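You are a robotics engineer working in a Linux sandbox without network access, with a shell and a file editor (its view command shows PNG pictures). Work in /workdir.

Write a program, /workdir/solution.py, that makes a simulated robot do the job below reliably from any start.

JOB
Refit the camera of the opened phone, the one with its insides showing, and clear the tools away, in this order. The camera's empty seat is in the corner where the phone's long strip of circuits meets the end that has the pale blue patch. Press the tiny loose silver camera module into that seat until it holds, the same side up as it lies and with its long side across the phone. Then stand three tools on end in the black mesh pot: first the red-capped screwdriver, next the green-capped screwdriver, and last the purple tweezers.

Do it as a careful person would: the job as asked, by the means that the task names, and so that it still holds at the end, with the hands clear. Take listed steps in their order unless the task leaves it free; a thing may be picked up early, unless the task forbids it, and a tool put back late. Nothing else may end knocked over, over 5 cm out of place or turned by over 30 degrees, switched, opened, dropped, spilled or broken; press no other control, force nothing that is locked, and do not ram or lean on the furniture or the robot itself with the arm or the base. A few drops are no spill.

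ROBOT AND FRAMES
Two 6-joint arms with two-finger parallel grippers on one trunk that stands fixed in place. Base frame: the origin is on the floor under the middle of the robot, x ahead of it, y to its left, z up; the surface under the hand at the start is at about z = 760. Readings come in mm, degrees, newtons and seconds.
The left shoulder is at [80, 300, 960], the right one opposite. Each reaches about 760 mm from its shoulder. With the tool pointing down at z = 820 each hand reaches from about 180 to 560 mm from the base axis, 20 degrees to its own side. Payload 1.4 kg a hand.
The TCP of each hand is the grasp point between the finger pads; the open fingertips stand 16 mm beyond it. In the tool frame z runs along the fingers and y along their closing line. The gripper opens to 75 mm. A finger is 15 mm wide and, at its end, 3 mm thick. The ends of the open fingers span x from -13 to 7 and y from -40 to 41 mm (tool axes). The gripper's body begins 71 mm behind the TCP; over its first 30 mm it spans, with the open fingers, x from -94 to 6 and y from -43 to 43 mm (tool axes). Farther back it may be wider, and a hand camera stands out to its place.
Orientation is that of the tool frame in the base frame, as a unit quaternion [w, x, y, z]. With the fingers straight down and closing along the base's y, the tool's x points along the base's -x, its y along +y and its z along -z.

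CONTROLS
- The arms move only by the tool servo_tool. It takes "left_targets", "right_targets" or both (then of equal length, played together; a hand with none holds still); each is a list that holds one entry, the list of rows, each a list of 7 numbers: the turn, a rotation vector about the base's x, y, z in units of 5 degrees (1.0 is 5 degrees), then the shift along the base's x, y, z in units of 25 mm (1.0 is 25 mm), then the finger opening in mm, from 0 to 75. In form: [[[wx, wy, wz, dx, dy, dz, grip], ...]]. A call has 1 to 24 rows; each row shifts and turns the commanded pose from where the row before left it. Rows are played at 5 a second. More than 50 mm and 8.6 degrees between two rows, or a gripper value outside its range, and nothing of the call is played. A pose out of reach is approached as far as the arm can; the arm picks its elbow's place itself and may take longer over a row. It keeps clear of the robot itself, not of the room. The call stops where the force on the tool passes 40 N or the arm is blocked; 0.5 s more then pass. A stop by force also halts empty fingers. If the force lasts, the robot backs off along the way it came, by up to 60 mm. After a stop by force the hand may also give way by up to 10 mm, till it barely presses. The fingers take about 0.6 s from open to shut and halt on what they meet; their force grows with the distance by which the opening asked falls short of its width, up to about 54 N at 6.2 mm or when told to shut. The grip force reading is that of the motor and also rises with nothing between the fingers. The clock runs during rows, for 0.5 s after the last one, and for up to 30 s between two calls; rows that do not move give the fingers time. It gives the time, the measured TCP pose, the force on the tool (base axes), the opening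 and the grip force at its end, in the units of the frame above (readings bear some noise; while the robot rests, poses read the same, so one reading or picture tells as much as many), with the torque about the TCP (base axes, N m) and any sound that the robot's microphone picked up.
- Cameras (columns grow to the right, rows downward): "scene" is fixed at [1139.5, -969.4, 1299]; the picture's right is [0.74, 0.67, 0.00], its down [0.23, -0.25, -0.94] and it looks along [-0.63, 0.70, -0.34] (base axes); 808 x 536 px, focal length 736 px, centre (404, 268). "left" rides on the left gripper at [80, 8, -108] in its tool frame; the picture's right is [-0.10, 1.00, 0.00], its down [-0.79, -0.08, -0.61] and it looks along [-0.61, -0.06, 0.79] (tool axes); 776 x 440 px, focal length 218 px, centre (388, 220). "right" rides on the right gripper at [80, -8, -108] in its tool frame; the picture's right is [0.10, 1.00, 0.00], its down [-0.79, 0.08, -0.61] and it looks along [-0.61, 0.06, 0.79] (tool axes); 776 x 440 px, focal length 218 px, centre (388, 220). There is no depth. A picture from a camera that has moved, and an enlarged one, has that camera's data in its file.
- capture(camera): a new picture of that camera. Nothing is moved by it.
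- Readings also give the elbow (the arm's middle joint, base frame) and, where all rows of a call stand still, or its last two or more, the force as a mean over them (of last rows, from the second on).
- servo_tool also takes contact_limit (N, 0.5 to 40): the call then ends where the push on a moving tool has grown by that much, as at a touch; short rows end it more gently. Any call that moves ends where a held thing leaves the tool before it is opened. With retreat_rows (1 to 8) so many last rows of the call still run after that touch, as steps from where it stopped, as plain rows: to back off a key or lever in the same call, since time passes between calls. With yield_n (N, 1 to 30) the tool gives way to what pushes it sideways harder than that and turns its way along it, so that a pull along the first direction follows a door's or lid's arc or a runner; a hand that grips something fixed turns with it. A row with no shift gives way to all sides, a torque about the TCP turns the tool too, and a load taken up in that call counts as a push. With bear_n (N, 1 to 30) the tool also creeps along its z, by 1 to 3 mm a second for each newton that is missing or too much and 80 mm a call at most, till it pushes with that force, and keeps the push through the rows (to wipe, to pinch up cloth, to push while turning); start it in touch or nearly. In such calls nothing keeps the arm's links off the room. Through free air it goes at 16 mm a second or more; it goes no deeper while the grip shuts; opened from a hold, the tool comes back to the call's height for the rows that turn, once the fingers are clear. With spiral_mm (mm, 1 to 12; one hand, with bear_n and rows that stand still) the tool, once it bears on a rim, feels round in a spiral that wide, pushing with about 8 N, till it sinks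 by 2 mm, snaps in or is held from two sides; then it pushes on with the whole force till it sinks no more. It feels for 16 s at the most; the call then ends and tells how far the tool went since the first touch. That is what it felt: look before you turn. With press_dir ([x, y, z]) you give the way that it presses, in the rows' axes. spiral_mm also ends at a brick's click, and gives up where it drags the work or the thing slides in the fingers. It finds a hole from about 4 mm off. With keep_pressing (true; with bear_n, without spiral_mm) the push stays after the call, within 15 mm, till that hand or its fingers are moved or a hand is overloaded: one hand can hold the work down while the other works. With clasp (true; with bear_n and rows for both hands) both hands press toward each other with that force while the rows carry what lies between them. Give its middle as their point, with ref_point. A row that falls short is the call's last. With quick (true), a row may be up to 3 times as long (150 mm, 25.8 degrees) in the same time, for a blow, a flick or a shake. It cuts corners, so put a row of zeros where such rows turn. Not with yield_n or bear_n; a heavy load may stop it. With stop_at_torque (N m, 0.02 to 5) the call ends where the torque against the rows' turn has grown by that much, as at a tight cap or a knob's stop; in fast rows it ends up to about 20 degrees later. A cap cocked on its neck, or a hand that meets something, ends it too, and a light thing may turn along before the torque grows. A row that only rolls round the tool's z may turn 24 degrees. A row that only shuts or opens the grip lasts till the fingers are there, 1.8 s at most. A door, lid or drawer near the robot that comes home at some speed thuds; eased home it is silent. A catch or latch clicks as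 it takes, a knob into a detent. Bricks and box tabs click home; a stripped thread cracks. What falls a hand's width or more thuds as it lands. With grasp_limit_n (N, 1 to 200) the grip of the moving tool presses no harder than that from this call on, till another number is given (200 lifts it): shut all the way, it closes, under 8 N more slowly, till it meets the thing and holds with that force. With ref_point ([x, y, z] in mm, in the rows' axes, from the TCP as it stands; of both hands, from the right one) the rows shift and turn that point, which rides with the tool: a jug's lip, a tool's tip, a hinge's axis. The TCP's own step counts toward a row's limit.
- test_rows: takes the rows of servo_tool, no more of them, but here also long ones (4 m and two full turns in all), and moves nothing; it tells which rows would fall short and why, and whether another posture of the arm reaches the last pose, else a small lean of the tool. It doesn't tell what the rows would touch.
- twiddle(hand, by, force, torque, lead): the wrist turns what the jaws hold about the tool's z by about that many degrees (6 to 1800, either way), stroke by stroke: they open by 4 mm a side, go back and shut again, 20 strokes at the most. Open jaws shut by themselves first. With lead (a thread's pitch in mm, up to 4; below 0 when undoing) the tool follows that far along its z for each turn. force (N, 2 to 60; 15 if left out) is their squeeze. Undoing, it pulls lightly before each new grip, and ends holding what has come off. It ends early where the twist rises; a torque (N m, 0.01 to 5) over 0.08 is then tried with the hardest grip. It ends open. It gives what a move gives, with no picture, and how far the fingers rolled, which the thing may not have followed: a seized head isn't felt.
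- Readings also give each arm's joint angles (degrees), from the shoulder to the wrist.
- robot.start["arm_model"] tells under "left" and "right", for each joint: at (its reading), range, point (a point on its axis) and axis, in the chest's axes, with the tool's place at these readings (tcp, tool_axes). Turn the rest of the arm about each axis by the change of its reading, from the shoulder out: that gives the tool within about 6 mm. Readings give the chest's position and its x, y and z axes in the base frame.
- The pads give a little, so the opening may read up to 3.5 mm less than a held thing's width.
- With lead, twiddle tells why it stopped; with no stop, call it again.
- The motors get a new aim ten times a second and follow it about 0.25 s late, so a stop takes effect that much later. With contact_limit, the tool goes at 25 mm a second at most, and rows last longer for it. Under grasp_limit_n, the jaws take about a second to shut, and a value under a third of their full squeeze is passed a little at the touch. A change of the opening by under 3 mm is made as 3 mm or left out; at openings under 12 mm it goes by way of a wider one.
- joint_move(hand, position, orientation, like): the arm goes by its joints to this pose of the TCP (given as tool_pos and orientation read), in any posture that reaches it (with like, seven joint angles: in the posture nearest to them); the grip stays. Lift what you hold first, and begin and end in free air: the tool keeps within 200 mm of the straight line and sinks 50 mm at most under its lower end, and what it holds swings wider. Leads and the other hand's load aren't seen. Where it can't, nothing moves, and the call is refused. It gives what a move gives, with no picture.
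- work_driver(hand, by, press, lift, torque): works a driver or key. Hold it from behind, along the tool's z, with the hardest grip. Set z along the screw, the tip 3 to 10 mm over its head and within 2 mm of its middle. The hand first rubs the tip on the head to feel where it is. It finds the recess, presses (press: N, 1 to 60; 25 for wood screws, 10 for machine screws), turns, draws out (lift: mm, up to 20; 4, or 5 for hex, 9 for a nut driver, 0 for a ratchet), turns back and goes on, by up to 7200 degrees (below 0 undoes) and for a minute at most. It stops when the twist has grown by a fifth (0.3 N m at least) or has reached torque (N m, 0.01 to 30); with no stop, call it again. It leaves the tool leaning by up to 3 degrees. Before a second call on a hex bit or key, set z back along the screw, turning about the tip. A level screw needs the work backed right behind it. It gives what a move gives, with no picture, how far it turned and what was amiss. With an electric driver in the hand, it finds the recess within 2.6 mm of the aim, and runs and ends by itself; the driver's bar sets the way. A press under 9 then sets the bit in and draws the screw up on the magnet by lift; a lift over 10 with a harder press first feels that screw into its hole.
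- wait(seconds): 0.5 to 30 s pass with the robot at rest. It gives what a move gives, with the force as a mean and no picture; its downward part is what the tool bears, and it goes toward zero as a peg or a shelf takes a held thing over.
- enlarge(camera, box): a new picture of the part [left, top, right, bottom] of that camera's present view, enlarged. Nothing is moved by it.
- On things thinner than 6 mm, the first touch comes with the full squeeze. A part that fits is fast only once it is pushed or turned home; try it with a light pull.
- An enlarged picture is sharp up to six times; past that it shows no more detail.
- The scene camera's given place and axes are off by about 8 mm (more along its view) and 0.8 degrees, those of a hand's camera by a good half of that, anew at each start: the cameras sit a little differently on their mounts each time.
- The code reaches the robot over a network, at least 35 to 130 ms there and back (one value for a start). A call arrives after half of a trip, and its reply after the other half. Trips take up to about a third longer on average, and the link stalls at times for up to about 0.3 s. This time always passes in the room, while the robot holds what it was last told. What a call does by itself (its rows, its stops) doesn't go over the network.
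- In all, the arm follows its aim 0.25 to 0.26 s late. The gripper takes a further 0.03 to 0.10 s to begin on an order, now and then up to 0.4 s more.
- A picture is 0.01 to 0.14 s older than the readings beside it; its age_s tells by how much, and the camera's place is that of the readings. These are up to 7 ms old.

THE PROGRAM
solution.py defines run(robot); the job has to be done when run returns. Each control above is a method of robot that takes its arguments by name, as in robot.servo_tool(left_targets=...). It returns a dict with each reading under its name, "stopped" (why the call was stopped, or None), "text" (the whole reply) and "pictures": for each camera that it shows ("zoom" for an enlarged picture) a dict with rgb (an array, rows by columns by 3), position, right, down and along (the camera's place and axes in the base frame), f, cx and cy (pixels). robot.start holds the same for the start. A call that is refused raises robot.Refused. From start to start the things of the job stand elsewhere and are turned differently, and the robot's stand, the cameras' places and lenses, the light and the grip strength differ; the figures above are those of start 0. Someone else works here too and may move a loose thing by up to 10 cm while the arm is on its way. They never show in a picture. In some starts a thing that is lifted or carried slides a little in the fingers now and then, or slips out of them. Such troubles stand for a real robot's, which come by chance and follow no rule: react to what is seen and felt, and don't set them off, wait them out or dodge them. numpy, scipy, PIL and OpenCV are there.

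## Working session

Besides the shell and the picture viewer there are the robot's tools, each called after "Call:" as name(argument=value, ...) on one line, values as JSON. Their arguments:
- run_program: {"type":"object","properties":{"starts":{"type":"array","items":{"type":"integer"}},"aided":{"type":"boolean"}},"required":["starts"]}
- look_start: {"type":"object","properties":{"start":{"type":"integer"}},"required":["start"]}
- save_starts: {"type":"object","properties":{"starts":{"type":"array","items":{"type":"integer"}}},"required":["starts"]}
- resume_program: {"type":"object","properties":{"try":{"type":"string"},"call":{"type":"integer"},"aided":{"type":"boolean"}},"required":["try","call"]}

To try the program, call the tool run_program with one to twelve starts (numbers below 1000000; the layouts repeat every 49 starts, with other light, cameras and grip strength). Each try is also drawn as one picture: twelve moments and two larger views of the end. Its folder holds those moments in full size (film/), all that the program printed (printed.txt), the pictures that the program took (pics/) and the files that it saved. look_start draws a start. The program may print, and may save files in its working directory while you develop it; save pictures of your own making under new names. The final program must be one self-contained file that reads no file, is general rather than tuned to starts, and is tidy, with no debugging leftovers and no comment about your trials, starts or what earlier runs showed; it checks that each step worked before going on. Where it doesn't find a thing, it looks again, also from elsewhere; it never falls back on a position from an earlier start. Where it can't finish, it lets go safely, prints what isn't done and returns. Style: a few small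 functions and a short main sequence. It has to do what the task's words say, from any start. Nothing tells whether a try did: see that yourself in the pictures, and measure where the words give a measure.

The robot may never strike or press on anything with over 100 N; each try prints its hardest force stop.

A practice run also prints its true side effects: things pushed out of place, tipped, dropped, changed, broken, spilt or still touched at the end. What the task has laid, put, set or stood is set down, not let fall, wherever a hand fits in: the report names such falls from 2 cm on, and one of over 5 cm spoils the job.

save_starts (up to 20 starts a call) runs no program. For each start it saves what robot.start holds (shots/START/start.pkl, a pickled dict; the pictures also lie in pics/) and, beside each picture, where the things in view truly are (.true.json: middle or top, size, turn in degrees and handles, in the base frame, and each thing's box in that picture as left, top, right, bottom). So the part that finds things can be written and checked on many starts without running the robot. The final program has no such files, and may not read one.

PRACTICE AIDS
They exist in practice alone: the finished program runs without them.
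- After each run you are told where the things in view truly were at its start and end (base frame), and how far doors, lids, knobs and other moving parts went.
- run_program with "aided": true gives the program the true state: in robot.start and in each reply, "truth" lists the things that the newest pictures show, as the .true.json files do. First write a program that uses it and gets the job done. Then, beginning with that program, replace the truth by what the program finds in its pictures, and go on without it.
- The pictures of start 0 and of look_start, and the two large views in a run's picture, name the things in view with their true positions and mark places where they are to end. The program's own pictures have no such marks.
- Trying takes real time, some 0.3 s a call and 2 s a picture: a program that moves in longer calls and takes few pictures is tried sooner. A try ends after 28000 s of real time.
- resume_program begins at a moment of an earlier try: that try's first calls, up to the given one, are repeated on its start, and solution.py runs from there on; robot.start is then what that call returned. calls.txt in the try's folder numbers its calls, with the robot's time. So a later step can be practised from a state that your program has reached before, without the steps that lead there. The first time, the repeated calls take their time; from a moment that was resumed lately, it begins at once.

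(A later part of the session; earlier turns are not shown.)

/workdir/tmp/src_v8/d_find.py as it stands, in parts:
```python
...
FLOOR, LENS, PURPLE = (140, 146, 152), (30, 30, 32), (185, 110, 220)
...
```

Call:
run_program(starts=[306,307,308,309,310,311,312,313,314,315,316,317])

```text
start 306: the program ran to its end; ended at 617 s after 432 calls; force stops 0; side effects: none; picture: runs/041_start306/film.png
truly, at the start (base frame, mm): opened phone middle [326.0, -203.0, 763.0], turned 110.0 degrees; red-capped screwdriver middle [378.0, -317.0, 766.0], turned 87.0 degrees; pen pot middle [519.0, -222.0, 809.0], turned 29.0 degrees; green-capped screwdriver middle [382.0, -360.0, 766.0], turned 87.0 degrees; purple tweezers middle [503.0, -363.0, 766.0], turned 39.0 degrees; red swivel cap middle [439.0, -309.0, 770.0], turned to -2.9 degrees (shut 0.0, open 360.0); green swivel cap middle [443.0, -352.0, 770.0], turned to -2.9 degrees (shut 0.0, open 360.0); steel pry card middle [363.0, -360.0, 760.0], turned -138.0 degrees; steel tweezers middle [443.0, -375.0, 763.0], turned -154.0 degrees; steel tweezers leg middle [448.0, -379.0, 763.0], turned to -0.0 degrees (shut 0.0, open 1.0); camera module middle [440.0, -220.0, 761.0], turned -82.0 degrees; opened phone side key middle [304.0, -254.0, 764.0], slid to -0.0 (shut 0.0, open 1.0); purple tweezers leg middle [499.0, -363.0, 766.0], turned to -0.0 degrees (shut 0.0, open 1.0); heating plate switch middle [363.0, -468.0, 780.0], turned to -11.0 degrees (shut -11.0, open 11.0); tape roll middle [516.0, -420.0, 770.0], turned -160.0 degrees; bubble wrap middle [532.0, -416.0, 761.0], its own corners [[483.0, -364.0, 761.0], [477.0, -460.0, 761.0], [581.0, -468.0, 761.0], [587.0, -372.0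, 761.0]], 100% lying open
truly, at the end (base frame, mm): opened phone middle [325.0, -202.0, 763.0], turned 110.0 degrees; red-capped screwdriver middle [532.0, -210.0, 819.0], turned 84.0 degrees; pen pot middle [520.0, -222.0, 809.0], turned 30.0 degrees; green-capped screwdriver middle [526.0, -227.0, 815.0], turned 3.0 degrees; purple tweezers middle [520.0, -219.0, 817.0], turned -178.0 degrees; green swivel cap middle [554.0, -241.0, 869.0], turned to -53.4 degrees (shut 0.0, open 360.0); purple tweezers leg middle [521.0, -221.0, 820.0], turned to 0.0 degrees (shut 0.0, open 1.0); red swivel cap middle [545.0, -192.0, 877.0], turned to 10.7 degrees (shut 0.0, open 360.0); steel pry card middle [363.0, -360.0, 760.0], turned -138.0 degrees; camera module middle [331.0, -272.0, 763.0], turned -70.0 degrees; steel tweezers middle [443.0, -375.0, 763.0], turned -154.0 degrees; steel tweezers leg middle [448.0, -379.0, 763.0], turned to -0.0 degrees (shut 0.0, open 1.0); opened phone side key middle [303.0, -252.0, 764.0], slid to -0.0 (shut 0.0, open 1.0); heating plate switch middle [363.0, -468.0, 780.0], turned to -11.0 degrees (shut -11.0, open 11.0); tape roll middle [516.0, -420.0, 770.0], turned -160.0 degrees; bubble wrap middle [532.0, -416.0, 761.0], its own corners [[483.0, -364.0, 761.0], [477.0, -460.0, 761.0], [580.0, -468.0, 761.0], [587.0, -372.0, 761.0]], 100% lying open
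truly, parts that move: red swivel cap turns from 0 (shut) to 360 (open) degrees: -2.9 at the start, -3 to 11.1 on the way, 10.7 at the end; green swivel cap turns from 0 (shut) to 360 (open) degrees: -2.9 at the start, -53.4 to -2.9 on the way, -53.4 at the end; steel tweezers leg turns from 0 (shut) to 1 (open) degrees: -0 at the start, -0 to -0 on the way, -0 at the end; opened phone side key slides from 0 (shut) to 1 (open) mm: -0 at the start, -0 to -0 on the way, -0 at the end; purple tweezers leg turns from 0 (shut) to 1 (open) degrees: -0 at the start, -0 to 1.1 on the way, 0 at the end; heating plate switch turns from -11 (shut) to 11 (open) degrees: -11 at the start, -11 to -11 on the way, -11 at the end; white phone side key slides from 0 (shut) to 1 (open) mm: -0 at the start, -0 to -0 on the way, -0 at the end; cracked black phone side key slides from 0 (shut) to 1 (open) mm: -0 at the start, -0 to -0 on the way, -0 at the end
The job is done.

start 307: the program ran to its end; ended at 442 s after 312 calls; force stops 0; side effects: none; picture: runs/041_start307/film.png
truly, at the start (base frame, mm): opened phone middle [309.0, -148.0, 763.0], turned 179.0 degrees; red-capped screwdriver middle [378.0, -267.0, 766.0], turned 87.0 degrees; pen pot middle [545.0, -193.0, 809.0], turned 8.0 degrees; green-capped screwdriver middle [382.0, -310.0, 766.0], turned 87.0 degrees; purple tweezers middle [331.0, -376.0, 764.0], turned 172.0 degrees; green swivel cap middle [443.0, -302.0, 770.0], turned to -2.9 degrees (shut 0.0, open 360.0); steel pry card middle [363.0, -310.0, 760.0], turned -138.0 degrees; red swivel cap middle [439.0, -259.0, 770.0], turned to -2.9 degrees (shut 0.0, open 360.0); steel tweezers leg middle [448.0, -329.0, 763.0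], turned to -0.0 degrees (shut 0.0, open 1.0); steel tweezers middle [443.0, -325.0, 763.0], turned -154.0 degrees; purple tweezers leg middle [333.0, -379.0, 764.0], turned to -0.0 degrees (shut 0.0, open 1.0); heating plate switch middle [363.0, -418.0, 780.0], turned to -11.0 degrees (shut -11.0, open 11.0); opened phone side key middle [349.0, -186.0, 764.0], slid to -0.0 (shut 0.0, open 1.0); tape roll middle [516.0, -370.0, 770.0], turned -160.0 degrees; camera module middle [440.0, -170.0, 761.0], turned -82.0 degrees; bubble wrap middle [532.0, -366.0, 761.0], its own corners [[483.0, -314.0, 761.0], [477.0, -410.0, 761.0], [580.0, -418.0, 761.0], [587.0, -322.0, 761.0]], 100% lying open
truly, at the end (base frame, mm): opened phone middle [309.0, -148.0, 763.0], turned 179.0 degrees; red-capped screwdriver middle [559.0, -179.0, 820.0], turned 161.0 degrees; pen pot middle [545.0, -193.0, 809.0], turned 8.0 degrees; green-capped screwdriver middle [547.0, -193.0, 813.0], turned -69.0 degrees; purple tweezers middle [541.0, -193.0, 819.0], turned -164.0 degrees; steel pry card middle [363.0, -310.0, 760.0], turned -138.0 degrees; heating plate switch middle [363.0, -418.0, 780.0], turned to -11.0 degrees (shut -11.0, open 11.0); steel tweezers leg middle [448.0, -329.0, 763.0], turned to -0.0 degrees (shut 0.0, open 1.0); steel tweezers middle [443.0, -325.0, 763.0], turned -154.0 degrees; opened phone side key middle [349.0, -186.0, 764.0], slid to -0.0 (shut 0.0, open 1.0); camera module middle [378.0, -167.0, 763.0], turned 0.0 degrees; purple tweezers leg middle [543.0, -196.0, 822.0], turned to -0.0 degrees (shut 0.0, open 1.0); tape roll middle [516.0, -370.0, 770.0], turned -160.0 degrees; green swivel cap middle [579.0, -206.0, 864.0], turned to 2.8 degrees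 (shut 0.0, open 360.0); white phone middle [406.0, 79.0, 765.0], turned -85.0 degrees; yellowed phone case middle [406.0, 79.0, 765.0], turned -85.0 degrees
truly, parts that move: green swivel cap turns from 0 (shut) to 360 (open) degrees: -2.9 at the start, -2.9 to 4.8 on the way, 2.8 at the end; red swivel cap turns from 0 (shut) to 360 (open) degrees: -2.9 at the start, -19.7 to -2.9 on the way, -19.7 at the end; steel tweezers leg turns from 0 (shut) to 1 (open) degrees: -0 at the start, -0 to -0 on the way, -0 at the end; purple tweezers leg turns from 0 (shut) to 1 (open) degrees: -0 at the start, -0 to 0.1 on the way, -0 at the end; heating plate switch turns from -11 (shut) to 11 (open) degrees: -11 at the start, -11 to -11 on the way, -11 at the end; opened phone side key slides from 0 (shut) to 1 (open) mm: -0 at the start, -0 to -0 on the way, -0 at the end; cracked black phone side key slides from 0 (shut) to 1 (open) mm: -0 at the start, -0 to -0 on the way, -0 at the end; white phone side key slides from 0 (shut) to 1 (open) mm: -0 at the start, -0 to -0 on the way, -0 at the end
The job is done.

start 308: the program ran to its end; ended at 570 s after 402 calls; force stops 0; side effects: rear camera tipped; rear camera on the floor; open phone was pushed out of place; open phone was dropped, not set down; picture: runs/041_start308/film.png
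truly, at the start (base frame, mm): opened phone middle [379.0, -145.0, 763.0], turned 84.0 degrees; red-capped screwdriver middle [478.0, -267.0, 766.0], turned 87.0 degrees; pen pot middle [627.0, -181.0, 809.0], turned 10.0 degrees; green-capped screwdriver middle [482.0, -310.0, 766.0], turned 87.0 degrees; purple tweezers middle [603.0, -313.0, 766.0], turned 39.0 degrees; steel pry card middle [463.0, -310.0, 760.0], turned -138.0 degrees; heating plate switch middle [463.0, -418.0, 780.0], turned to -11.0 degrees (shut -11.0, open 11.0); opened phone side key middle [337.0, -181.0, 764.0], slid to -0.0 (shut 0.0, open 1.0); green swivel cap middle [543.0, -302.0, 770.0], turned to -2.9 degrees (shut 0.0, open 360.0); red swivel cap middle [539.0, -259.0, 770.0], turned to -2.9 degrees (shut 0.0, open 360.0); steel tweezers leg middle [548.0, -329.0, 763.0], turned to -0.0 degrees (shut 0.0, open 1.0); steel tweezers middle [543.0, -325.0, 763.0], turned -154.0 degrees; camera module middle [540.0, -170.0, 761.0], turned -82.0 degrees; purple tweezers leg middle [599.0, -313.0, 766.0], turned to -0.0 degrees (shut 0.0, open 1.0); tape roll middle [616.0, -370.0, 770.0], turned -160.0 degrees; heating plate dial middle [464.0, -541.0, 788.0], turned to 0.0 degrees (shut 0.0, open 240.0)
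truly, at the end (base frame, mm): opened phone middle [775.0, -486.0, 3.0], turned -56.0 degrees; red-capped screwdriver middle [478.0, -267.0, 766.0], turned 87.0 degrees; pen pot middle [627.0, -181.0, 809.0], turned 10.0 degrees; green-capped screwdriver middle [482.0, -310.0, 766.0], turned 87.0 degrees; purple tweezers middle [603.0, -313.0, 766.0], turned 39.0 degrees; steel pry card middle [463.0, -310.0, 760.0], turned -138.0 degrees; heating plate switch middle [463.0, -418.0, 780.0], turned to -11.0 degrees (shut -11.0, open 11.0); green swivel cap middle [543.0, -302.0, 770.0], turned to -2.9 degrees (shut 0.0, open 360.0); red swivel cap middle [539.0, -259.0, 770.0], turned to -3.0 degrees (shut 0.0, open 360.0); steel tweezers leg middle [548.0, -329.0, 763.0], turned to -0.0 degrees (shut 0.0, open 1.0); steel tweezers middle [543.0, -325.0, 763.0], turned -154.0 degrees; white phone middle [506.0, 79.0, 765.0], turned -85.0 degrees; yellowed phone case middle [506.0, 79.0, 765.0], turned -85.0 degrees; purple tweezers leg middle [599.0, -313.0, 766.0], turned to -0.0 degrees (shut 0.0, open 1.0); tape roll middle [616.0, -370.0, 770.0], turned -160.0 degrees; heating plate dial middle [464.0, -541.0, 788.0], turned to 0.0 degrees (shut 0.0, open 240.0)
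truly, parts that move: heating plate switch turns from -11 (shut) to 11 (open) degrees: -11 at the start, -11 to -11 on the way, -11 at the end; opened phone side key slides from 0 (shut) to 1 (open) mm: -0 at the start, -0 to -0 on the way, -0 at the end; green swivel cap turns from 0 (shut) to 360 (open) degrees: -2.9 at the start, -2.9 to -2.9 on the way, -2.9 at the end; red swivel cap turns from 0 (shut) to 360 (open) degrees: -2.9 at the start, -3 to -2.9 on the way, -3 at the end; steel tweezers leg turns from 0 (shut) to 1 (open) degrees: -0 at the start, -0 to -0 on the way, -0 at the end; purple tweezers leg turns from 0 (shut) to 1 (open) degrees: -0 at the start, -0 to -0 on the way, -0 at the end; heating plate dial turns from 0 (shut) to 240 (open) degrees: 0 at the start, 0 to 0 on the way, 0 at the end; cracked black phone side key slides from 0 (shut) to 1 (open) mm: -0 at the start, -0 to -0 on the way, -0 at the end
Trying again: stopped in row 1 (right hand): the held thing left the tool
Trying again: the camera module has not snapped in
Trying again: the camera module has not snapped in
Trying again: the camera module has not snapped in
Trying again: the camera module has not snapped in
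Trying again: the phone is not to be seen
Trying again: the phone is not to be seen
Trying again: the phone is not to be seen
Trying again: the phone is not to be seen
Trying again: the phone is not to be seen
Trying again: the phone is not to be seen
Trying again: the phone is not to be seen
Trying again: the phone is not to be seen
Trying again: the phone is not to be seen
Not done: refit the camera; stand the red-capped screwdriver in the pot; stand the green-capped screwdriver in the pot; stand the purple tweezers in the pot

start 309: the program ran to its end; ended at 507 s after 357 calls; force stops 0; side effects: none; picture: runs/041_start309/film.png
truly, at the start (base frame, mm): opened phone middle [373.0, -187.0, 763.0], turned -179.0 degrees; red-capped screwdriver middle [428.0, -267.0, 766.0], turned 87.0 degrees; pen pot middle [598.0, -196.0, 809.0], turned -165.0 degrees; green-capped screwdriver middle [432.0, -310.0, 766.0], turned 87.0 degrees; purple tweezers middle [553.0, -313.0, 766.0], turned 39.0 degrees; steel pry card middle [413.0, -310.0, 760.0], turned -138.0 degrees; green swivel cap middle [493.0, -302.0, 770.0], turned to -2.9 degrees (shut 0.0, open 360.0); red swivel cap middle [489.0, -259.0, 770.0], turned to -2.9 degrees (shut 0.0, open 360.0); heating plate switch middle [413.0, -418.0, 780.0], turned to -11.0 degrees (shut -11.0, open 11.0); steel tweezers leg middle [498.0, -329.0, 763.0], turned to -0.0 degrees (shut 0.0, open 1.0); steel tweezers middle [493.0, -325.0, 763.0], turned -154.0 degrees; purple tweezers leg middle [549.0, -313.0, 766.0], turned to -0.0 degrees (shut 0.0, open 1.0); camera module middle [490.0, -170.0, 761.0], turned -82.0 degrees; tape roll middle [566.0, -370.0, 770.0], turned -160.0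 degrees; bubble wrap middle [582.0, -366.0, 761.0], its own corners [[533.0, -314.0, 761.0], [527.0, -410.0, 761.0], [631.0, -418.0, 761.0], [637.0, -322.0, 761.0]], 100% lying open; screen heating plate middle [511.0, -494.0, 771.0], turned -93.0 degrees
truly, at the end (base frame, mm): opened phone middle [373.0, -187.0, 763.0], turned -179.0 degrees; red-capped screwdriver middle [612.0, -183.0, 820.0], turned 121.0 degrees; pen pot middle [598.0, -196.0, 809.0], turned -165.0 degrees; green-capped screwdriver middle [615.0, -200.0, 819.0], turned -96.0 degrees; purple tweezers middle [600.0, -194.0, 816.0], turned -172.0 degrees; steel pry card middle [413.0, -310.0, 760.0], turned -138.0 degrees; opened phone side key middle [414.0, -224.0, 764.0], slid to -0.0 (shut 0.0, open 1.0); heating plate switch middle [413.0, -418.0, 780.0], turned to -11.0 degrees (shut -11.0, open 11.0); camera module middle [442.0, -205.0, 763.0], turned 2.0 degrees; steel tweezers leg middle [498.0, -329.0, 763.0], turned to -0.0 degrees (shut 0.0, open 1.0); steel tweezers middle [493.0, -325.0, 763.0], turned -154.0 degrees; tape roll middle [566.0, -370.0, 770.0], turned -160.0 degrees; white phone middle [456.0, 79.0, 765.0], turned -85.0 degrees; yellowed phone case middle [456.0, 79.0, 765.0], turned -85.0 degrees; purple tweezers leg middle [601.0, -197.0, 818.0], turned to -0.0 degrees (shut 0.0, open 1.0); green swivel cap middle [637.0, -206.0, 877.0], turned to 0.7 degrees (shut 0.0, open 360.0)
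truly, parts that move: green swivel cap turns from 0 (shut) to 360 (open) degrees: -2.9 at the start, -3.4 to 0.7 on the way, 0.7 at the end; red swivel cap turns from 0 (shut) to 360 (open) degrees: -2.9 at the start, -11 to -2.9 on the way, -9.3 at the end; heating plate switch turns from -11 (shut) to 11 (open) degrees: -11 at the start, -11 to -11 on the way, -11 at the end; steel tweezers leg turns from 0 (shut) to 1 (open) degrees: -0 at the start, -0 to -0 on the way, -0 at the end; purple tweezers leg turns from 0 (shut) to 1 (open) degrees: -0 at the start, -0 to 1.1 on the way, -0 at the end; heating plate dial turns from 0 (shut) to 240 (open) degrees: 0 at the start, 0 to 0 on the way, 0 at the end; opened phone side key slides from 0 (shut) to 1 (open) mm: -0 at the start, -0 to -0 on the way, -0 at the end; white phone side key slides from 0 (shut) to 1 (open) mm: -0 at the start, -0 to -0 on the way, -0 at the end
The job is done.

start 310: the program ran to its end; ended at 388 s after 291 calls; force stops 0; side effects: none; picture: runs/041_start310/film.png
truly, at the start (base frame, mm): opened phone middle [338.0, -156.0, 763.0], turned -80.0 degrees; red-capped screwdriver middle [378.0, -267.0, 766.0], turned 87.0 degrees; pen pot middle [522.0, -117.0, 809.0], turned -71.0 degrees; green-capped screwdriver middle [382.0, -310.0, 766.0], turned 87.0 degrees; purple tweezers middle [503.0, -313.0, 766.0], turned 39.0 degrees; green swivel cap middle [443.0, -302.0, 770.0], turned to -2.9 degrees (shut 0.0, open 360.0); red swivel cap middle [439.0, -259.0, 770.0], turned to -2.9 degrees (shut 0.0, open 360.0); steel pry card middle [363.0, -310.0, 760.0], turned -138.0 degrees; steel tweezers leg middle [448.0, -329.0, 763.0], turned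 to -0.0 degrees (shut 0.0, open 1.0); steel tweezers middle [443.0, -325.0, 763.0], turned -154.0 degrees; purple tweezers leg middle [499.0, -313.0, 766.0], turned to -0.0 degrees (shut 0.0, open 1.0); heating plate switch middle [363.0, -418.0, 780.0], turned to -11.0 degrees (shut -11.0, open 11.0); tape roll middle [516.0, -370.0, 770.0], turned -160.0 degrees; camera module middle [440.0, -170.0, 761.0], turned -82.0 degrees; bubble wrap middle [532.0, -366.0, 761.0], its own corners [[483.0, -314.0, 761.0], [477.0, -410.0, 761.0], [581.0, -418.0, 761.0], [587.0, -322.0, 761.0]], 100% lying open; screen heating plate middle [461.0, -494.0, 771.0], turned -93.0 degrees
truly, at the end (base frame, mm): opened phone middle [338.0, -156.0, 763.0], turned -80.0 degrees; red-capped screwdriver middle [586.0, -70.0, 813.0], turned 71.0 degrees; pen pot middle [580.0, -70.0, 809.0], turned -72.0 degrees; green-capped screwdriver middle [579.0, -83.0, 813.0], turned 32.0 degrees; purple tweezers middle [461.0, -225.0, 764.0], turned 81.0 degrees; steel pry card middle [363.0, -310.0, 760.0], turned -138.0 degrees; steel tweezers leg middle [448.0, -329.0, 763.0], turned to -0.0 degrees (shut 0.0, open 1.0); steel tweezers middle [443.0, -325.0, 763.0], turned -154.0 degrees; heating plate switch middle [363.0, -418.0, 780.0], turned to -11.0 degrees (shut -11.0, open 11.0); purple tweezers leg middle [458.0, -227.0, 764.0], turned to -0.0 degrees (shut 0.0, open 1.0); tape roll middle [516.0, -370.0, 770.0], turned -160.0 degrees; bubble wrap middle [532.0, -366.0, 761.0], its own corners [[483.0, -314.0, 761.0], [477.0, -410.0, 761.0], [581.0, -418.0, 761.0], [587.0, -322.0, 761.0]], 100% lying open; white phone middle [406.0, 79.0, 765.0], turned -85.0 degrees; yellowed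 phone case middle [406.0, 79.0, 765.0], turned -85.0 degrees; lid middle [530.0, 73.0, 852.0], turned 14.0 degrees; alcohol bottle middle [530.0, 73.0, 808.0], turned 14.0 degrees
truly, parts that move: green swivel cap turns from 0 (shut) to 360 (open) degrees: -2.9 at the start, -2.9 to 1.5 on the way, 0.4 at the end; red swivel cap turns from 0 (shut) to 360 (open) degrees: -2.9 at the start, -4.7 to 7.6 on the way, 6.9 at the end; steel tweezers leg turns from 0 (shut) to 1 (open) degrees: -0 at the start, -0 to -0 on the way, -0 at the end; purple tweezers leg turns from 0 (shut) to 1 (open) degrees: -0 at the start, -0 to 1.1 on the way, -0 at the end; heating plate switch turns from -11 (shut) to 11 (open) degrees: -11 at the start, -11 to -11 on the way, -11 at the end; heating plate dial turns from 0 (shut) to 240 (open) degrees: 0 at the start, 0 to 0 on the way, 0 at the end; cracked black phone side key slides from 0 (shut) to 1 (open) mm: -0 at the start, -0 to -0 on the way, -0 at the end; opened phone side key slides from 0 (shut) to 1 (open) mm: -0 at the start, -0 to -0 on the way, -0 at the end
The job is done.

start 311: the program ran to its end; ended at 526 s after 351 calls; force stops 0; side effects: none; picture: runs/041_start311/film.png
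truly, at the start (base frame, mm): opened phone middle [414.0, -192.0, 763.0], turned -83.0 degrees; red-capped screwdriver middle [428.0, -317.0, 766.0], turned 87.0 degrees; pen pot middle [579.0, -197.0, 809.0], turned 47.0 degrees; green-capped screwdriver middle [432.0, -360.0, 766.0], turned 87.0 degrees; purple tweezers middle [553.0, -363.0, 766.0], turned 39.0 degrees; steel pry card middle [413.0, -360.0, 760.0], turned -138.0 degrees; red swivel cap middle [489.0, -309.0, 770.0], turned to -2.9 degrees (shut 0.0, open 360.0); green swivel cap middle [493.0, -352.0, 770.0], turned to -2.9 degrees (shut 0.0, open 360.0); camera module middle [490.0, -220.0, 761.0], turned -82.0 degrees; steel tweezers leg middle [498.0, -379.0, 763.0], turned to -0.0 degrees (shut 0.0, open 1.0); steel tweezers middle [493.0, -375.0, 763.0], turned -154.0 degrees; heating plate switch middle [413.0, -468.0, 780.0], turned to -11.0 degrees (shut -11.0, open 11.0); purple tweezers leg middle [549.0, -363.0, 766.0], turned to -0.0 degrees (shut 0.0, open 1.0); tape roll middle [566.0, -420.0, 770.0], turned -160.0 degrees; bubble wrap middle [582.0, -416.0, 761.0], its own corners [[533.0, -364.0, 761.0], [527.0, -460.0, 761.0], [631.0, -468.0, 761.0], [637.0, -372.0, 761.0]], 100% lying open; cracked black phone middle [455.0, -54.0, 764.0], turned -88.0 degrees
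truly, at the end (base frame, mm): opened phone middle [414.0, -192.0, 763.0], turned -83.0 degrees; red-capped screwdriver middle [593.0, -183.0, 820.0], turned 87.0 degrees; pen pot middle [579.0, -197.0, 809.0], turned 47.0 degrees; green-capped screwdriver middle [582.0, -196.0, 813.0], turned 129.0 degrees; purple tweezers middle [575.0, -196.0, 819.0], turned -170.0 degrees; steel pry card middle [413.0, -360.0, 760.0], turned -138.0 degrees; steel tweezers leg middle [498.0, -379.0, 763.0], turned to -0.0 degrees (shut 0.0, open 1.0); steel tweezers middle [493.0, -375.0, 763.0], turned -153.0 degrees; heating plate switch middle [413.0, -468.0, 780.0], turned to -11.0 degrees (shut -11.0, open 11.0); green swivel cap middle [606.0, -221.0, 864.0], turned to -29.9 degrees (shut 0.0, open 360.0); purple tweezers leg middle [576.0, -199.0, 822.0], turned to -0.0 degrees (shut 0.0, open 1.0); camera module middle [425.0, -122.0, 763.0], turned -84.0 degrees; red swivel cap middle [606.0, -167.0, 878.0], turned to -3.3 degrees (shut 0.0, open 360.0); tape roll middle [567.0, -420.0, 770.0], turned -160.0 degrees; white phone middle [456.0, 29.0, 765.0], turned -85.0 degrees; yellowed phone case middle [456.0, 29.0, 765.0], turned -85.0 degrees
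truly, parts that move: red swivel cap turns from 0 (shut) to 360 (open) degrees: -2.9 at the start, -3.3 to -2 on the way, -3.3 at the end; green swivel cap turns from 0 (shut) to 360 (open) degrees: -2.9 at the start, -32.3 to -2.9 on the way, -29.9 at the end; steel tweezers leg turns from 0 (shut) to 1 (open) degrees: -0 at the start, -0 to -0 on the way, -0 at the end; heating plate switch turns from -11 (shut) to 11 (open) degrees: -11 at the start, -11 to -11 on the way, -11 at the end; purple tweezers leg turns from 0 (shut) to 1 (open) degrees: -0 at the start, -0 to 1.1 on the way, -0 at the end; heating plate dial turns from 0 (shut) to 240 (open) degrees: 0 at the start, 0 to 0 on the way, 0 at the end; white phone side key slides from 0 (shut) to 1 (open) mm: -0 at the start, -0 to -0 on the way, -0 at the end; cracked black phone side key slides from 0 (shut) to 1 (open) mm: -0 at the start, -0 to -0 on the way, -0 at the end
The job is done.

start 312: the program ran to its end; ended at 523 s after 349 calls; force stops 0; side effects: none; picture: runs/041_start312/film.png
truly, at the start (base frame, mm): opened phone middle [375.0, -170.0, 763.0], turned 14.0 degrees; red-capped screwdriver middle [428.0, -267.0, 766.0], turned 87.0 degrees; pen pot middle [581.0, -160.0, 809.0], turned -111.0 degrees; green-capped screwdriver middle [432.0, -310.0, 766.0], turned 87.0 degrees; purple tweezers middle [553.0, -313.0, 766.0], turned 39.0 degrees; steel pry card middle [413.0, -310.0, 760.0], turned -138.0 degrees; green swivel cap middle [493.0, -302.0, 770.0], turned to -2.9 degrees (shut 0.0, open 360.0); red swivel cap middle [489.0, -259.0, 770.0], turned to -2.9 degrees (shut 0.0, open 360.0); heating plate switch middle [413.0, -418.0, 780.0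], turned to -11.0 degrees (shut -11.0, open 11.0); steel tweezers leg middle [498.0, -329.0, 763.0], turned to -0.0 degrees (shut 0.0, open 1.0); steel tweezers middle [493.0, -325.0, 763.0], turned -154.0 degrees; purple tweezers leg middle [549.0, -313.0, 766.0], turned to -0.0 degrees (shut 0.0, open 1.0); camera module middle [490.0, -170.0, 761.0], turned -82.0 degrees; tape roll middle [566.0, -370.0, 770.0], turned -160.0 degrees; bubble wrap middle [582.0, -366.0, 761.0], its own corners [[533.0, -314.0, 761.0], [527.0, -410.0, 761.0], [631.0, -418.0, 761.0], [637.0, -322.0, 761.0]], 100% lying open; screen heating plate middle [511.0, -494.0, 771.0], turned -93.0 degrees
truly, at the end (base frame, mm): opened phone middle [375.0, -170.0, 763.0], turned 14.0 degrees; red-capped screwdriver middle [590.0, -143.0, 820.0], turned 32.0 degrees; pen pot middle [581.0, -160.0, 809.0], turned -111.0 degrees; green-capped screwdriver middle [591.0, -163.0, 816.0], turned -21.0 degrees; purple tweezers middle [583.0, -154.0, 816.0], turned 177.0 degrees; steel pry card middle [413.0, -310.0, 760.0], turned -138.0 degrees; heating plate switch middle [413.0, -418.0, 780.0], turned to -11.0 degrees (shut -11.0, open 11.0); steel tweezers leg middle [498.0, -329.0, 763.0], turned to -0.0 degrees (shut 0.0, open 1.0); steel tweezers middle [493.0, -325.0, 763.0], turned -154.0 degrees; camera module middle [304.0, -169.0, 763.0], turned -166.0 degrees; white phone middle [456.0, 79.0, 765.0], turned -85.0 degrees; yellowed phone case middle [456.0, 79.0, 765.0], turned -85.0 degrees; tape roll middle [566.0, -370.0, 770.0], turned -160.0 degrees; green swivel cap middle [618.0, -174.0, 871.0], turned to -34.1 degrees (shut 0.0, open 360.0); purple tweezers leg middle [585.0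, -157.0, 819.0], turned to -0.0 degrees (shut 0.0, open 1.0); lid middle [580.0, 73.0, 852.0], turned 14.0 degrees
truly, parts that move: green swivel cap turns from 0 (shut) to 360 (open) degrees: -2.9 at the start, -34.1 to 2.7 on the way, -34.1 at the end; red swivel cap turns from 0 (shut) to 360 (open) degrees: -2.9 at the start, -4.4 to 3.7 on the way, 3.7 at the end; heating plate switch turns from -11 (shut) to 11 (open) degrees: -11 at the start, -11 to -11 on the way, -11 at the end; steel tweezers leg turns from 0 (shut) to 1 (open) degrees: -0 at the start, -0 to -0 on the way, -0 at the end; purple tweezers leg turns from 0 (shut) to 1 (open) degrees: -0 at the start, -0 to 1.1 on the way, -0 at the end; heating plate dial turns from 0 (shut) to 240 (open) degrees: 0 at the start, 0 to 0 on the way, 0 at the end; cracked black phone side key slides from 0 (shut) to 1 (open) mm: -0 at the start, -0 to -0 on the way, -0 at the end; white phone side key slides from 0 (shut) to 1 (open) mm: -0 at the start, -0 to -0 on the way, -0 at the end
The job is done.

start 313: the program ran to its end; ended at 604 s after 426 calls; force stops 0; side effects: none; picture: runs/041_start313/film.png
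truly, at the start (base frame, mm): opened phone middle [379.0, -128.0, 763.0], turned 171.0 degrees; red-capped screwdriver middle [428.0, -267.0, 766.0], turned 87.0 degrees; pen pot middle [580.0, -165.0, 809.0], turned 95.0 degrees; green-capped screwdriver middle [432.0, -310.0, 766.0], turned 87.0 degrees; purple tweezers middle [553.0, -313.0, 766.0], turned 39.0 degrees; steel pry card middle [413.0, -310.0, 760.0], turned -138.0 degrees; green swivel cap middle [493.0, -302.0, 770.0], turned to -2.9 degrees (shut 0.0, open 360.0); red swivel cap middle [489.0, -259.0, 770.0], turned to -2.9 degrees (shut 0.0, open 360.0); heating plate switch middle [413.0, -418.0, 780.0], turned to -11.0 degrees (shut -11.0, open 11.0); steel tweezers leg middle [498.0, -329.0, 763.0], turned to -0.0 degrees (shut 0.0, open 1.0); steel tweezers middle [493.0, -325.0, 763.0], turned -154.0 degrees; opened phone side key middle [413.0, -171.0, 764.0], slid to -0.0 (shut 0.0, open 1.0); purple tweezers leg middle [549.0, -313.0, 766.0], turned to -0.0 degrees (shut 0.0, open 1.0); camera module middle [490.0, -170.0, 761.0], turned -82.0 degrees; tape roll middle [566.0, -370.0, 770.0], turned -160.0 degrees; bubble wrap middle [582.0, -366.0, 761.0], its own corners [[533.0, -314.0, 761.0], [527.0, -410.0, 761.0], [631.0, -418.0, 761.0], [637.0, -322.0, 761.0]], 100% lying open
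truly, at the end (base frame, mm): opened phone middle [379.0, -128.0, 763.0], turned 171.0 degrees; red-capped screwdriver middle [587.0, -153.0, 816.0], turned -38.0 degrees; pen pot middle [585.0, -164.0, 809.0], turned 95.0 degrees; green-capped screwdriver middle [586.0, -169.0, 813.0], turned -39.0 degrees; purple tweezers middle [582.0, -163.0, 819.0], turned -171.0 degrees; steel pry card middle [415.0, -310.0, 760.0], turned -138.0 degrees; heating plate switch middle [413.0, -418.0, 780.0], turned to -11.0 degrees (shut -11.0, open 11.0); steel tweezers leg middle [498.0, -329.0, 763.0], turned to -0.0 degrees (shut 0.0, open 1.0); steel tweezers middle [493.0, -325.0, 763.0], turned -154.0 degrees; camera module middle [444.0, -157.0, 763.0], turned -9.0 degrees; white phone middle [456.0, 79.0, 765.0], turned -85.0 degrees; yellowed phone case middle [456.0, 79.0, 765.0], turned -85.0 degrees; tape roll middle [566.0, -370.0, 770.0], turned -160.0 degrees; purple tweezers leg middle [582.0, -165.0, 822.0], turned to -0.0 degrees (shut 0.0, open 1.0); lid middle [580.0, 73.0, 852.0], turned 14.0 degrees; heating plate dial middle [414.0, -541.0, 788.0], turned to 0.0 degrees (shut 0.0, open 240.0)
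truly, parts that move: green swivel cap turns from 0 (shut) to 360 (open) degrees: -2.9 at the start, -4.7 to 2.4 on the way, 1.8 at the end; red swivel cap turns from 0 (shut) to 360 (open) degrees: -2.9 at the start, -3.7 to 15 on the way, 15 at the end; heating plate switch turns from -11 (shut) to 11 (open) degrees: -11 at the start, -11 to -11 on the way, -11 at the end; steel tweezers leg turns from 0 (shut) to 1 (open) degrees: -0 at the start, -0 to -0 on the way, -0 at the end; opened phone side key slides from 0 (shut) to 1 (open) mm: -0 at the start, -0 to -0 on the way, -0 at the end; purple tweezers leg turns from 0 (shut) to 1 (open) degrees: -0 at the start, -0 to 1.1 on the way, -0 at the end; heating plate dial turns from 0 (shut) to 240 (open) degrees: 0 at the start, 0 to 0 on the way, 0 at the end; white phone side key slides from 0 (shut) to 1 (open) mm: -0 at the start, -0 to -0 on the way, -0 at the end
Trying again: the pair of purple tweezers is not where it should be
The job is done.

start 314: the program ran to its end; ended at 693 s after 494 calls; force stops 0; side effects: none; picture: runs/041_start314/film.png
truly, at the start (base frame, mm): opened phone middle [362.0, -238.0, 763.0], turned -1.0 degrees; red-capped screwdriver middle [428.0, -317.0, 766.0], turned 87.0 degrees; pen pot middle [589.0, -294.0, 809.0], turned 23.0 degrees; green-capped screwdriver middle [432.0, -360.0, 766.0], turned 87.0 degrees; purple tweezers middle [403.0, -412.0, 764.0], turned 176.0 degrees; steel pry card middle [413.0, -360.0, 760.0], turned -138.0 degrees; red swivel cap middle [489.0, -309.0, 770.0], turned to -2.9 degrees (shut 0.0, open 360.0); green swivel cap middle [493.0, -352.0, 770.0], turned to -2.9 degrees (shut 0.0, open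 360.0); purple tweezers leg middle [405.0, -415.0, 764.0], turned to -0.0 degrees (shut 0.0, open 1.0); camera module middle [490.0, -220.0, 761.0], turned -82.0 degrees; steel tweezers leg middle [498.0, -379.0, 763.0], turned to -0.0 degrees (shut 0.0, open 1.0); steel tweezers middle [493.0, -375.0, 763.0], turned -154.0 degrees; heating plate switch middle [413.0, -468.0, 780.0], turned to -11.0 degrees (shut -11.0, open 11.0); tape roll middle [566.0, -420.0, 770.0], turned -160.0 degrees; bubble wrap middle [582.0, -416.0, 761.0], its own corners [[533.0, -364.0, 761.0], [527.0, -460.0, 761.0], [630.0, -468.0, 761.0], [637.0, -372.0, 761.0]], 100% lying open; cracked black phone middle [455.0, -54.0, 764.0], turned -88.0 degrees
truly, at the end (base frame, mm): opened phone middle [378.0, -250.0, 763.0], turned -7.0 degrees; red-capped screwdriver middle [598.0, -278.0, 819.0], turned -135.0 degrees; pen pot middle [589.0, -294.0, 809.0], turned 22.0 degrees; green-capped screwdriver middle [592.0, -289.0, 813.0], turned 30.0 degrees; purple tweezers middle [588.0, -299.0, 819.0], turned -159.0 degrees; steel pry card middle [413.0, -356.0, 760.0], turned -137.0 degrees; camera module middle [313.0, -222.0, 763.0], turned 173.0 degrees; steel tweezers leg middle [499.0, -379.0, 763.0], turned to -0.0 degrees (shut 0.0, open 1.0); steel tweezers middle [494.0, -375.0, 763.0], turned -154.0 degrees; red swivel cap middle [609.0, -260.0, 878.0], turned to -37.9 degrees (shut 0.0, open 360.0); heating plate switch middle [413.0, -468.0, 780.0], turned to -11.0 degrees (shut -11.0, open 11.0); purple tweezers leg middle [591.0, -301.0, 821.0], turned to -0.0 degrees (shut 0.0, open 1.0); green swivel cap middle [625.0, -299.0, 864.0], turned to 191.8 degrees (shut 0.0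, open 360.0); tape roll middle [566.0, -420.0, 770.0], turned -160.0 degrees; bubble wrap middle [582.0, -416.0, 761.0], its own corners [[533.0, -364.0, 761.0], [527.0, -460.0, 761.0], [631.0, -468.0, 761.0], [637.0, -372.0, 761.0]], 100% lying open; white phone middle [456.0, 29.0, 765.0], turned -85.0 degrees
truly, parts that move: red swivel cap turns from 0 (shut) to 360 (open) degrees: -2.9 at the start, -57.3 to -2 on the way, -37.9 at the end; green swivel cap turns from 0 (shut) to 360 (open) degrees: -2.9 at the start, -3 to 193.1 on the way, 191.8 at the end; purple tweezers leg turns from 0 (shut) to 1 (open) degrees: -0 at the start, -0 to 0.2 on the way, -0 at the end; steel tweezers leg turns from 0 (shut) to 1 (open) degrees: -0 at the start, -0 to -0 on the way, -0 at the end; heating plate switch turns from -11 (shut) to 11 (open) degrees: -11 at the start, -11 to -11 on the way, -11 at the end; heating plate dial turns from 0 (shut) to 240 (open) degrees: 0 at the start, 0 to 0 on the way, 0 at the end; white phone side key slides from 0 (shut) to 1 (open) mm: -0 at the start, -0 to -0 on the way, -0 at the end; opened phone side key slides from 0 (shut) to 1 (open) mm: -0 at the start, -0 to -0 on the way, -0 at the end
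Trying again: stopped in row 11 (right hand): the held thing left the tool
Trying again: stopped in row 7 (right hand): the held thing left the tool
Trying again: stopped in row 3 (right hand): the held thing left the tool
Trying again: stopped in row 2 (right hand): the held thing left the tool
The job is done.

start 315: the program ran to its end; ended at 583 s after 422 calls; force stops 0; side effects: none; picture: runs/041_start315/film.png
truly, at the start (base frame, mm): opened phone middle [352.0, -146.0, 763.0], turned -93.0 degrees; red-capped screwdriver middle [428.0, -267.0, 766.0], turned 87.0 degrees; pen pot middle [566.0, -127.0, 809.0], turned -63.0 degrees; green-capped screwdriver middle [432.0, -310.0, 766.0], turned 87.0 degrees; purple tweezers middle [621.0, -237.0, 764.0], turned 18.0 degrees; steel pry card middle [413.0, -310.0, 760.0], turned -138.0 degrees; green swivel cap middle [493.0, -302.0, 770.0], turned to -2.9 degrees (shut 0.0, open 360.0); red swivel cap middle [489.0, -259.0, 770.0], turned to -2.9 degrees (shut 0.0, open 360.0); heating plate switch middle [413.0, -418.0, 780.0], turned to -11.0 degrees (shut -11.0, open 11.0); steel tweezers leg middle [498.0, -329.0, 763.0], turned to -0.0 degrees (shut 0.0, open 1.0); steel tweezers middle [493.0, -325.0, 763.0], turned -154.0 degrees; camera module middle [490.0, -170.0, 761.0], turned -82.0 degrees; tape roll middle [566.0, -370.0, 770.0], turned -160.0 degrees; bubble wrap middle [582.0, -366.0, 761.0], its own corners [[533.0, -314.0, 761.0], [527.0, -410.0, 761.0], [630.0, -418.0, 761.0], [637.0, -322.0, 761.0]], 100% lying open; screen heating plate middle [511.0, -494.0, 771.0], turned -93.0 degrees; heating plate dial middle [414.0, -541.0, 788.0], turned to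 0.0 degrees (shut 0.0, open 240.0)
truly, at the end (base frame, mm): opened phone middle [352.0, -146.0, 763.0], turned -92.0 degrees; red-capped screwdriver middle [580.0, -110.0, 821.0], turned 116.0 degrees; pen pot middle [567.0, -127.0, 809.0], turned -63.0 degrees; green-capped screwdriver middle [567.0, -119.0, 813.0], turned -48.0 degrees; purple tweezers middle [566.0, -129.0, 819.0], turned -138.0 degrees; steel pry card middle [413.0, -310.0, 760.0], turned -138.0 degrees; heating plate switch middle [413.0, -418.0, 780.0], turned to -11.0 degrees (shut -11.0, open 11.0); steel tweezers leg middle [498.0, -329.0, 763.0], turned to -0.0 degrees (shut 0.0, open 1.0); steel tweezers middle [493.0, -325.0, 763.0], turned -154.0 degrees; opened phone side key middle [391.0, -108.0, 764.0], slid to -0.0 (shut 0.0, open 1.0); white phone middle [456.0, 79.0, 765.0], turned -85.0 degrees; yellowed phone case middle [456.0, 79.0, 765.0], turned -85.0 degrees; tape roll middle [566.0, -370.0, 770.0], turned -160.0 degrees; purple tweezers leg middle [569.0, -130.0, 821.0], turned to -0.0 degrees (shut 0.0, open 1.0); camera module middle [373.0, -78.0, 763.0], turned -92.0 degrees; bubble wrap middle [582.0, -366.0, 761.0], its own corners [[533.0, -314.0, 761.0], [527.0, -410.0, 761.0], [630.0, -418.0, 761.0], [637.0, -322.0, 761.0]], 100% lying open
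truly, parts that move: green swivel cap turns from 0 (shut) to 360 (open) degrees: -2.9 at the start, -4.5 to 19 on the way, 4.8 at the end; red swivel cap turns from 0 (shut) to 360 (open) degrees: -2.9 at the start, -5.9 to -2.7 on the way, -5.9 at the end; heating plate switch turns from -11 (shut) to 11 (open) degrees: -11 at the start, -11 to -11 on the way, -11 at the end; steel tweezers leg turns from 0 (shut) to 1 (open) degrees: -0 at the start, -0 to -0 on the way, -0 at the end; heating plate dial turns from 0 (shut) to 240 (open) degrees: 0 at the start, 0 to 0 on the way, 0 at the end; purple tweezers leg turns from 0 (shut) to 1 (open) degrees: -0 at the start, -0 to -0 on the way, -0 at the end; opened phone side key slides from 0 (shut) to 1 (open) mm: -0 at the start, -0 to -0 on the way, -0 at the end; cracked black phone side key slides from 0 (shut) to 1 (open) mm: -0 at the start, -0 to -0 on the way, -0 at the end
Trying again: the red-capped screwdriver is not to be seen
The job is done.

start 316: the program ran to its end; ended at 603 s after 412 calls; force stops 0; side effects: none; picture: runs/041_start316/film.png
truly, at the start (base frame, mm): opened phone middle [356.0, -114.0, 763.0], turned -176.0 degrees; red-capped screwdriver middle [428.0, -267.0, 766.0], turned 87.0 degrees; pen pot middle [567.0, -146.0, 809.0], turned -166.0 degrees; green-capped screwdriver middle [432.0, -310.0, 766.0], turned 87.0 degrees; purple tweezers middle [553.0, -313.0, 766.0], turned 39.0 degrees; steel pry card middle [413.0, -310.0, 760.0], turned -138.0 degrees; green swivel cap middle [493.0, -302.0, 770.0], turned to -2.9 degrees (shut 0.0, open 360.0); red swivel cap middle [489.0, -259.0, 770.0], turned to -2.9 degrees (shut 0.0,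 open 360.0); heating plate switch middle [413.0, -418.0, 780.0], turned to -11.0 degrees (shut -11.0, open 11.0); steel tweezers leg middle [498.0, -329.0, 763.0], turned to -0.0 degrees (shut 0.0, open 1.0); steel tweezers middle [493.0, -325.0, 763.0], turned -154.0 degrees; opened phone side key middle [399.0, -149.0, 764.0], slid to -0.0 (shut 0.0, open 1.0); purple tweezers leg middle [549.0, -313.0, 766.0], turned to -0.0 degrees (shut 0.0, open 1.0); camera module middle [490.0, -170.0, 761.0], turned -82.0 degrees; tape roll middle [566.0, -370.0, 770.0], turned -160.0 degrees; bubble wrap middle [582.0, -366.0, 761.0], its own corners [[533.0, -314.0, 761.0], [527.0, -410.0, 761.0], [631.0, -418.0, 761.0], [637.0, -322.0, 761.0]], 100% lying open
truly, at the end (base frame, mm): opened phone middle [356.0, -114.0, 763.0], turned -176.0 degrees; red-capped screwdriver middle [584.0, -149.0, 813.0], turned 156.0 degrees; pen pot middle [573.0, -144.0, 809.0], turned -164.0 degrees; green-capped screwdriver middle [572.0, -146.0, 813.0], turned 134.0 degrees; purple tweezers middle [566.0, -141.0, 820.0], turned -151.0 degrees; steel pry card middle [413.0, -310.0, 760.0], turned -138.0 degrees; heating plate switch middle [413.0, -418.0, 780.0], turned to -11.0 degrees (shut -11.0, open 11.0); steel tweezers leg middle [498.0, -329.0, 763.0], turned to -0.0 degrees (shut 0.0, open 1.0); steel tweezers middle [493.0, -325.0, 763.0], turned -154.0 degrees; white phone middle [456.0, 79.0, 765.0], turned -85.0 degrees; yellowed phone case middle [456.0, 79.0, 765.0], turned -85.0 degrees; camera module middle [426.0, -127.0, 763.0], turned -178.0 degrees; tape roll middle [566.0, -370.0, 770.0], turned -160.0 degrees; green swivel cap middle [600.0, -167.0, 864.0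], turned to -1.2 degrees (shut 0.0, open 360.0); purple tweezers leg middle [568.0, -143.0, 823.0], turned to -0.0 degrees (shut 0.0, open 1.0); lid middle [580.0, 73.0, 852.0], turned 14.0 degrees
truly, parts that move: green swivel cap turns from 0 (shut) to 360 (open) degrees: -2.9 at the start, -10.3 to -1.2 on the way, -1.2 at the end; red swivel cap turns from 0 (shut) to 360 (open) degrees: -2.9 at the start, -11.9 to 7.1 on the way, 7.1 at the end; heating plate switch turns from -11 (shut) to 11 (open) degrees: -11 at the start, -11 to -11 on the way, -11 at the end; steel tweezers leg turns from 0 (shut) to 1 (open) degrees: -0 at the start, -0 to -0 on the way, -0 at the end; opened phone side key slides from 0 (shut) to 1 (open) mm: -0 at the start, -0 to -0 on the way, -0 at the end; purple tweezers leg turns from 0 (shut) to 1 (open) degrees: -0 at the start, -0 to 1.1 on the way, -0 at the end; heating plate dial turns from 0 (shut) to 240 (open) degrees: 0 at the start, 0 to 0 on the way, 0 at the end; white phone side key slides from 0 (shut) to 1 (open) mm: -0 at the start, -0 to -0 on the way, -0 at the end
The job is done.

start 317: the program ran to its end; ended at 668 s after 471 calls; force stops 0; side effects: none; picture: runs/041_start317/film.png
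truly, at the start (base frame, mm): opened phone middle [414.0, -142.0, 763.0], turned -83.0 degrees; red-capped screwdriver middle [428.0, -267.0, 766.0], turned 87.0 degrees; pen pot middle [578.0, -200.0, 809.0], turned 71.0 degrees; green-capped screwdriver middle [432.0, -310.0, 766.0], turned 87.0 degrees; purple tweezers middle [553.0, -313.0, 766.0], turned 39.0 degrees; steel pry card middle [413.0, -310.0, 760.0], turned -138.0 degrees; green swivel cap middle [493.0, -302.0, 770.0], turned to -2.9 degrees (shut 0.0, open 360.0); red swivel cap middle [489.0, -259.0, 770.0], turned to -2.9 degrees (shut 0.0, open 360.0); heating plate switch middle [413.0, -418.0, 780.0], turned to -11.0 degrees (shut -11.0, open 11.0); steel tweezers leg middle [498.0, -329.0, 763.0], turned to -0.0 degrees (shut 0.0, open 1.0); steel tweezers middle [493.0, -325.0, 763.0], turned -154.0 degrees; purple tweezers leg middle [549.0, -313.0, 766.0], turned to -0.0 degrees (shut 0.0, open 1.0); camera module middle [490.0, -170.0, 761.0], turned -82.0 degrees; tape roll middle [566.0, -370.0, 770.0], turned -160.0 degrees; bubble wrap middle [582.0, -366.0, 761.0], its own corners [[533.0, -314.0, 761.0], [527.0, -410.0, 761.0], [631.0, -418.0, 761.0], [637.0, -322.0, 761.0]], 100% lying open; screen heating plate middle [511.0, -494.0, 771.0], turned -93.0 degrees
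truly, at the end (base frame, mm): opened phone middle [415.0, -142.0, 763.0], turned -84.0 degrees; red-capped screwdriver middle [591.0, -188.0, 819.0], turned -59.0 degrees; pen pot middle [579.0, -200.0, 809.0], turned 71.0 degrees; green-capped screwdriver middle [585.0, -205.0, 816.0], turned -19.0 degrees; purple tweezers middle [580.0, -197.0, 817.0], turned 177.0 degrees; steel pry card middle [413.0, -310.0, 760.0], turned -138.0 degrees; heating plate switch middle [413.0, -418.0, 780.0], turned to -11.0 degrees (shut -11.0, open 11.0); steel tweezers leg middle [498.0, -325.0, 763.0], turned to -0.0 degrees (shut 0.0, open 1.0); steel tweezers middle [493.0, -322.0, 763.0], turned -156.0 degrees; white phone middle [456.0, 79.0, 765.0], turned -85.0 degrees; yellowed phone case middle [456.0, 79.0, 765.0], turned -85.0 degrees; green swivel cap middle [613.0, -216.0, 870.0], turned to -61.4 degrees (shut 0.0, open 360.0); purple tweezers leg middle [581.0, -199.0, 820.0], turned to 0.0 degrees (shut 0.0, open 1.0); tape roll middle [566.0, -370.0, 770.0], turned -160.0 degrees; red swivel cap middle [609.0, -174.0, 877.0], turned to -18.6 degrees (shut 0.0, open 360.0); bubble wrap middle [582.0, -366.0, 761.0], its own corners [[533.0, -314.0, 761.0], [527.0, -410.0, 761.0], [631.0, -418.0, 761.0], [637.0, -322.0, 761.0]], 100% lying open
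truly, parts that move: green swivel cap turns from 0 (shut) to 360 (open) degrees: -2.9 at the start, -61.4 to -2.8 on the way, -61.4 at the end; red swivel cap turns from 0 (shut) to 360 (open) degrees: -2.9 at the start, -18.6 to -1.4 on the way, -18.6 at the end; heating plate switch turns from -11 (shut) to 11 (open) degrees: -11 at the start, -11 to -11 on the way, -11 at the end; steel tweezers leg turns from 0 (shut) to 1 (open) degrees: -0 at the start, -0 to -0 on the way, -0 at the end; purple tweezers leg turns from 0 (shut) to 1 (open) degrees: -0 at the start, -0 to 1.1 on the way, 0 at the end; heating plate dial turns from 0 (shut) to 240 (open) degrees: 0 at the start, 0 to 0 on the way, 0 at the end; cracked black phone side key slides from 0 (shut) to 1 (open) mm: -0 at the start, -0 to -0 on the way, -0 at the end; white phone side key slides from 0 (shut) to 1 (open) mm: -0 at the start, -0 to -0 on the way, -0 at the end
Trying again: stopped in row 5 (right hand): the held thing left the tool
The job is done.
```

```bash
cd /workdir
ls runs/041_start308 runs/041_start308/film; ls runs/041_start308/pics | tr '\n' ' ' | cut -c1-2500; awk '$2>120 && $2<440' runs/041_start308/calls.txt | grep -n enlarge | tr '\n' ';'
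```

```text
runs/041_start308:
calls.txt
film
film.png
pics
printed.txt
solution.py

runs/041_start308/film:
00_0s.png
01_42s.png
02_68s.png
03_102s.png
04_139s.png
05_165s.png
06_223s.png
07_271s.png
08_382s.png
09_470s.png
10_508s.png
11_570s.png
000_left.json 000_left.png 000_right.json 000_right.png 000_scene.json 000_scene.png 004_right.json 004_right.png 008_right.json 008_right.png 012_right.json 012_right.png 016_right.json 016_right.png 019_right.json 019_right.png 023_right.json 023_right.png 029_right.json 029_right.png 034_right.json 034_right.png 039_right.json 039_right.png 044_right.json 044_right.png 049_right.json 049_right.png 053_right.json 053_right.png 057_right.json 057_right.png 058_scene.json 058_scene.png 062_right.json 062_right.png 066_right.json 066_right.png 069_right.json 069_right.png 073_right.json 073_right.png 079_scene.json 079_scene.png 082_zoom.json 082_zoom.png 094_scene.json 094_scene.png 108_right.json 108_right.png 109_scene.json 109_scene.png 113_right.json 113_right.png 117_right.json 117_right.png 120_right.json 120_right.png 123_right.json 123_right.png 127_zoom.json 127_zoom.png 133_zoom.json 133_zoom.png 154_right.json 154_right.png 155_scene.json 155_scene.png 158_right.json 158_right.png 161_right.json 161_right.png 164_right.json 164_right.png 168_right.json 168_right.png 171_zoom.json 171_zoom.png 177_zoom.json 177_zoom.png 197_right.json 197_right.png 198_scene.json 198_scene.png 201_right.json 201_right.png 204_right.json 204_right.png 207_right.json 207_right.png 211_right.json 211_right.png 214_zoom.json 214_zoom.png 217_zoom.json 217_zoom.png 223_zoom.json 223_zoom.png 242_right.json 242_right.png 243_scene.json 243_scene.png 246_right.json 246_right.png 249_right.json 249_right.png 252_right.json 252_right.png 256_right.json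 256_right.png 260_zoom.json 260_zoom.png 263_zoom.json 263_zoom.png 267_zoom.json 267_zoom.png 288_right.json 288_right.png 289_scene.json 289_scene.png 293_right.json 293_right.png 297_right.json 297_right.png 300_right.json 300_right.png 303_right.json 303_right.png 307_right.json 307_right.png 308_scene.json 308_scene.png 311_right.json 311_right.png 314_right.json 314_right.png 317_right.json 317_right.png 320_right.json 320_right.png 323_right.json 323_right.png 324_scene.json 324_scene.png 327_right.json 327_right.png 331_right.json 331_right.png 334_right.json 334_right.png 337_right.json 337_right.png 340_right.json 340_right.png 341_scene.json 341_scene.png 344_right.json 344_right.png 347_right.json 347_right.png 350_right.json 350_right.png 353_right.json 353_right.png 356_right.json 356_right.png 357_scene.json 357_scene.png 360_right.json 360_right.png 363_right.json 363_right.png 366_right.json 366_right.png 3
29:106 163.4 s enlarge;34:111 168.9 s enlarge;68:145 220.8 s enlarge;73:150 226.5 s enlarge;107:184 280.6 s enlarge;110:187 285.3 s enlarge;115:192 291.1 s enlarge;150:227 344.5 s enlarge;153:230 350.1 s enlarge;157:234 355.1 s enlarge;
```

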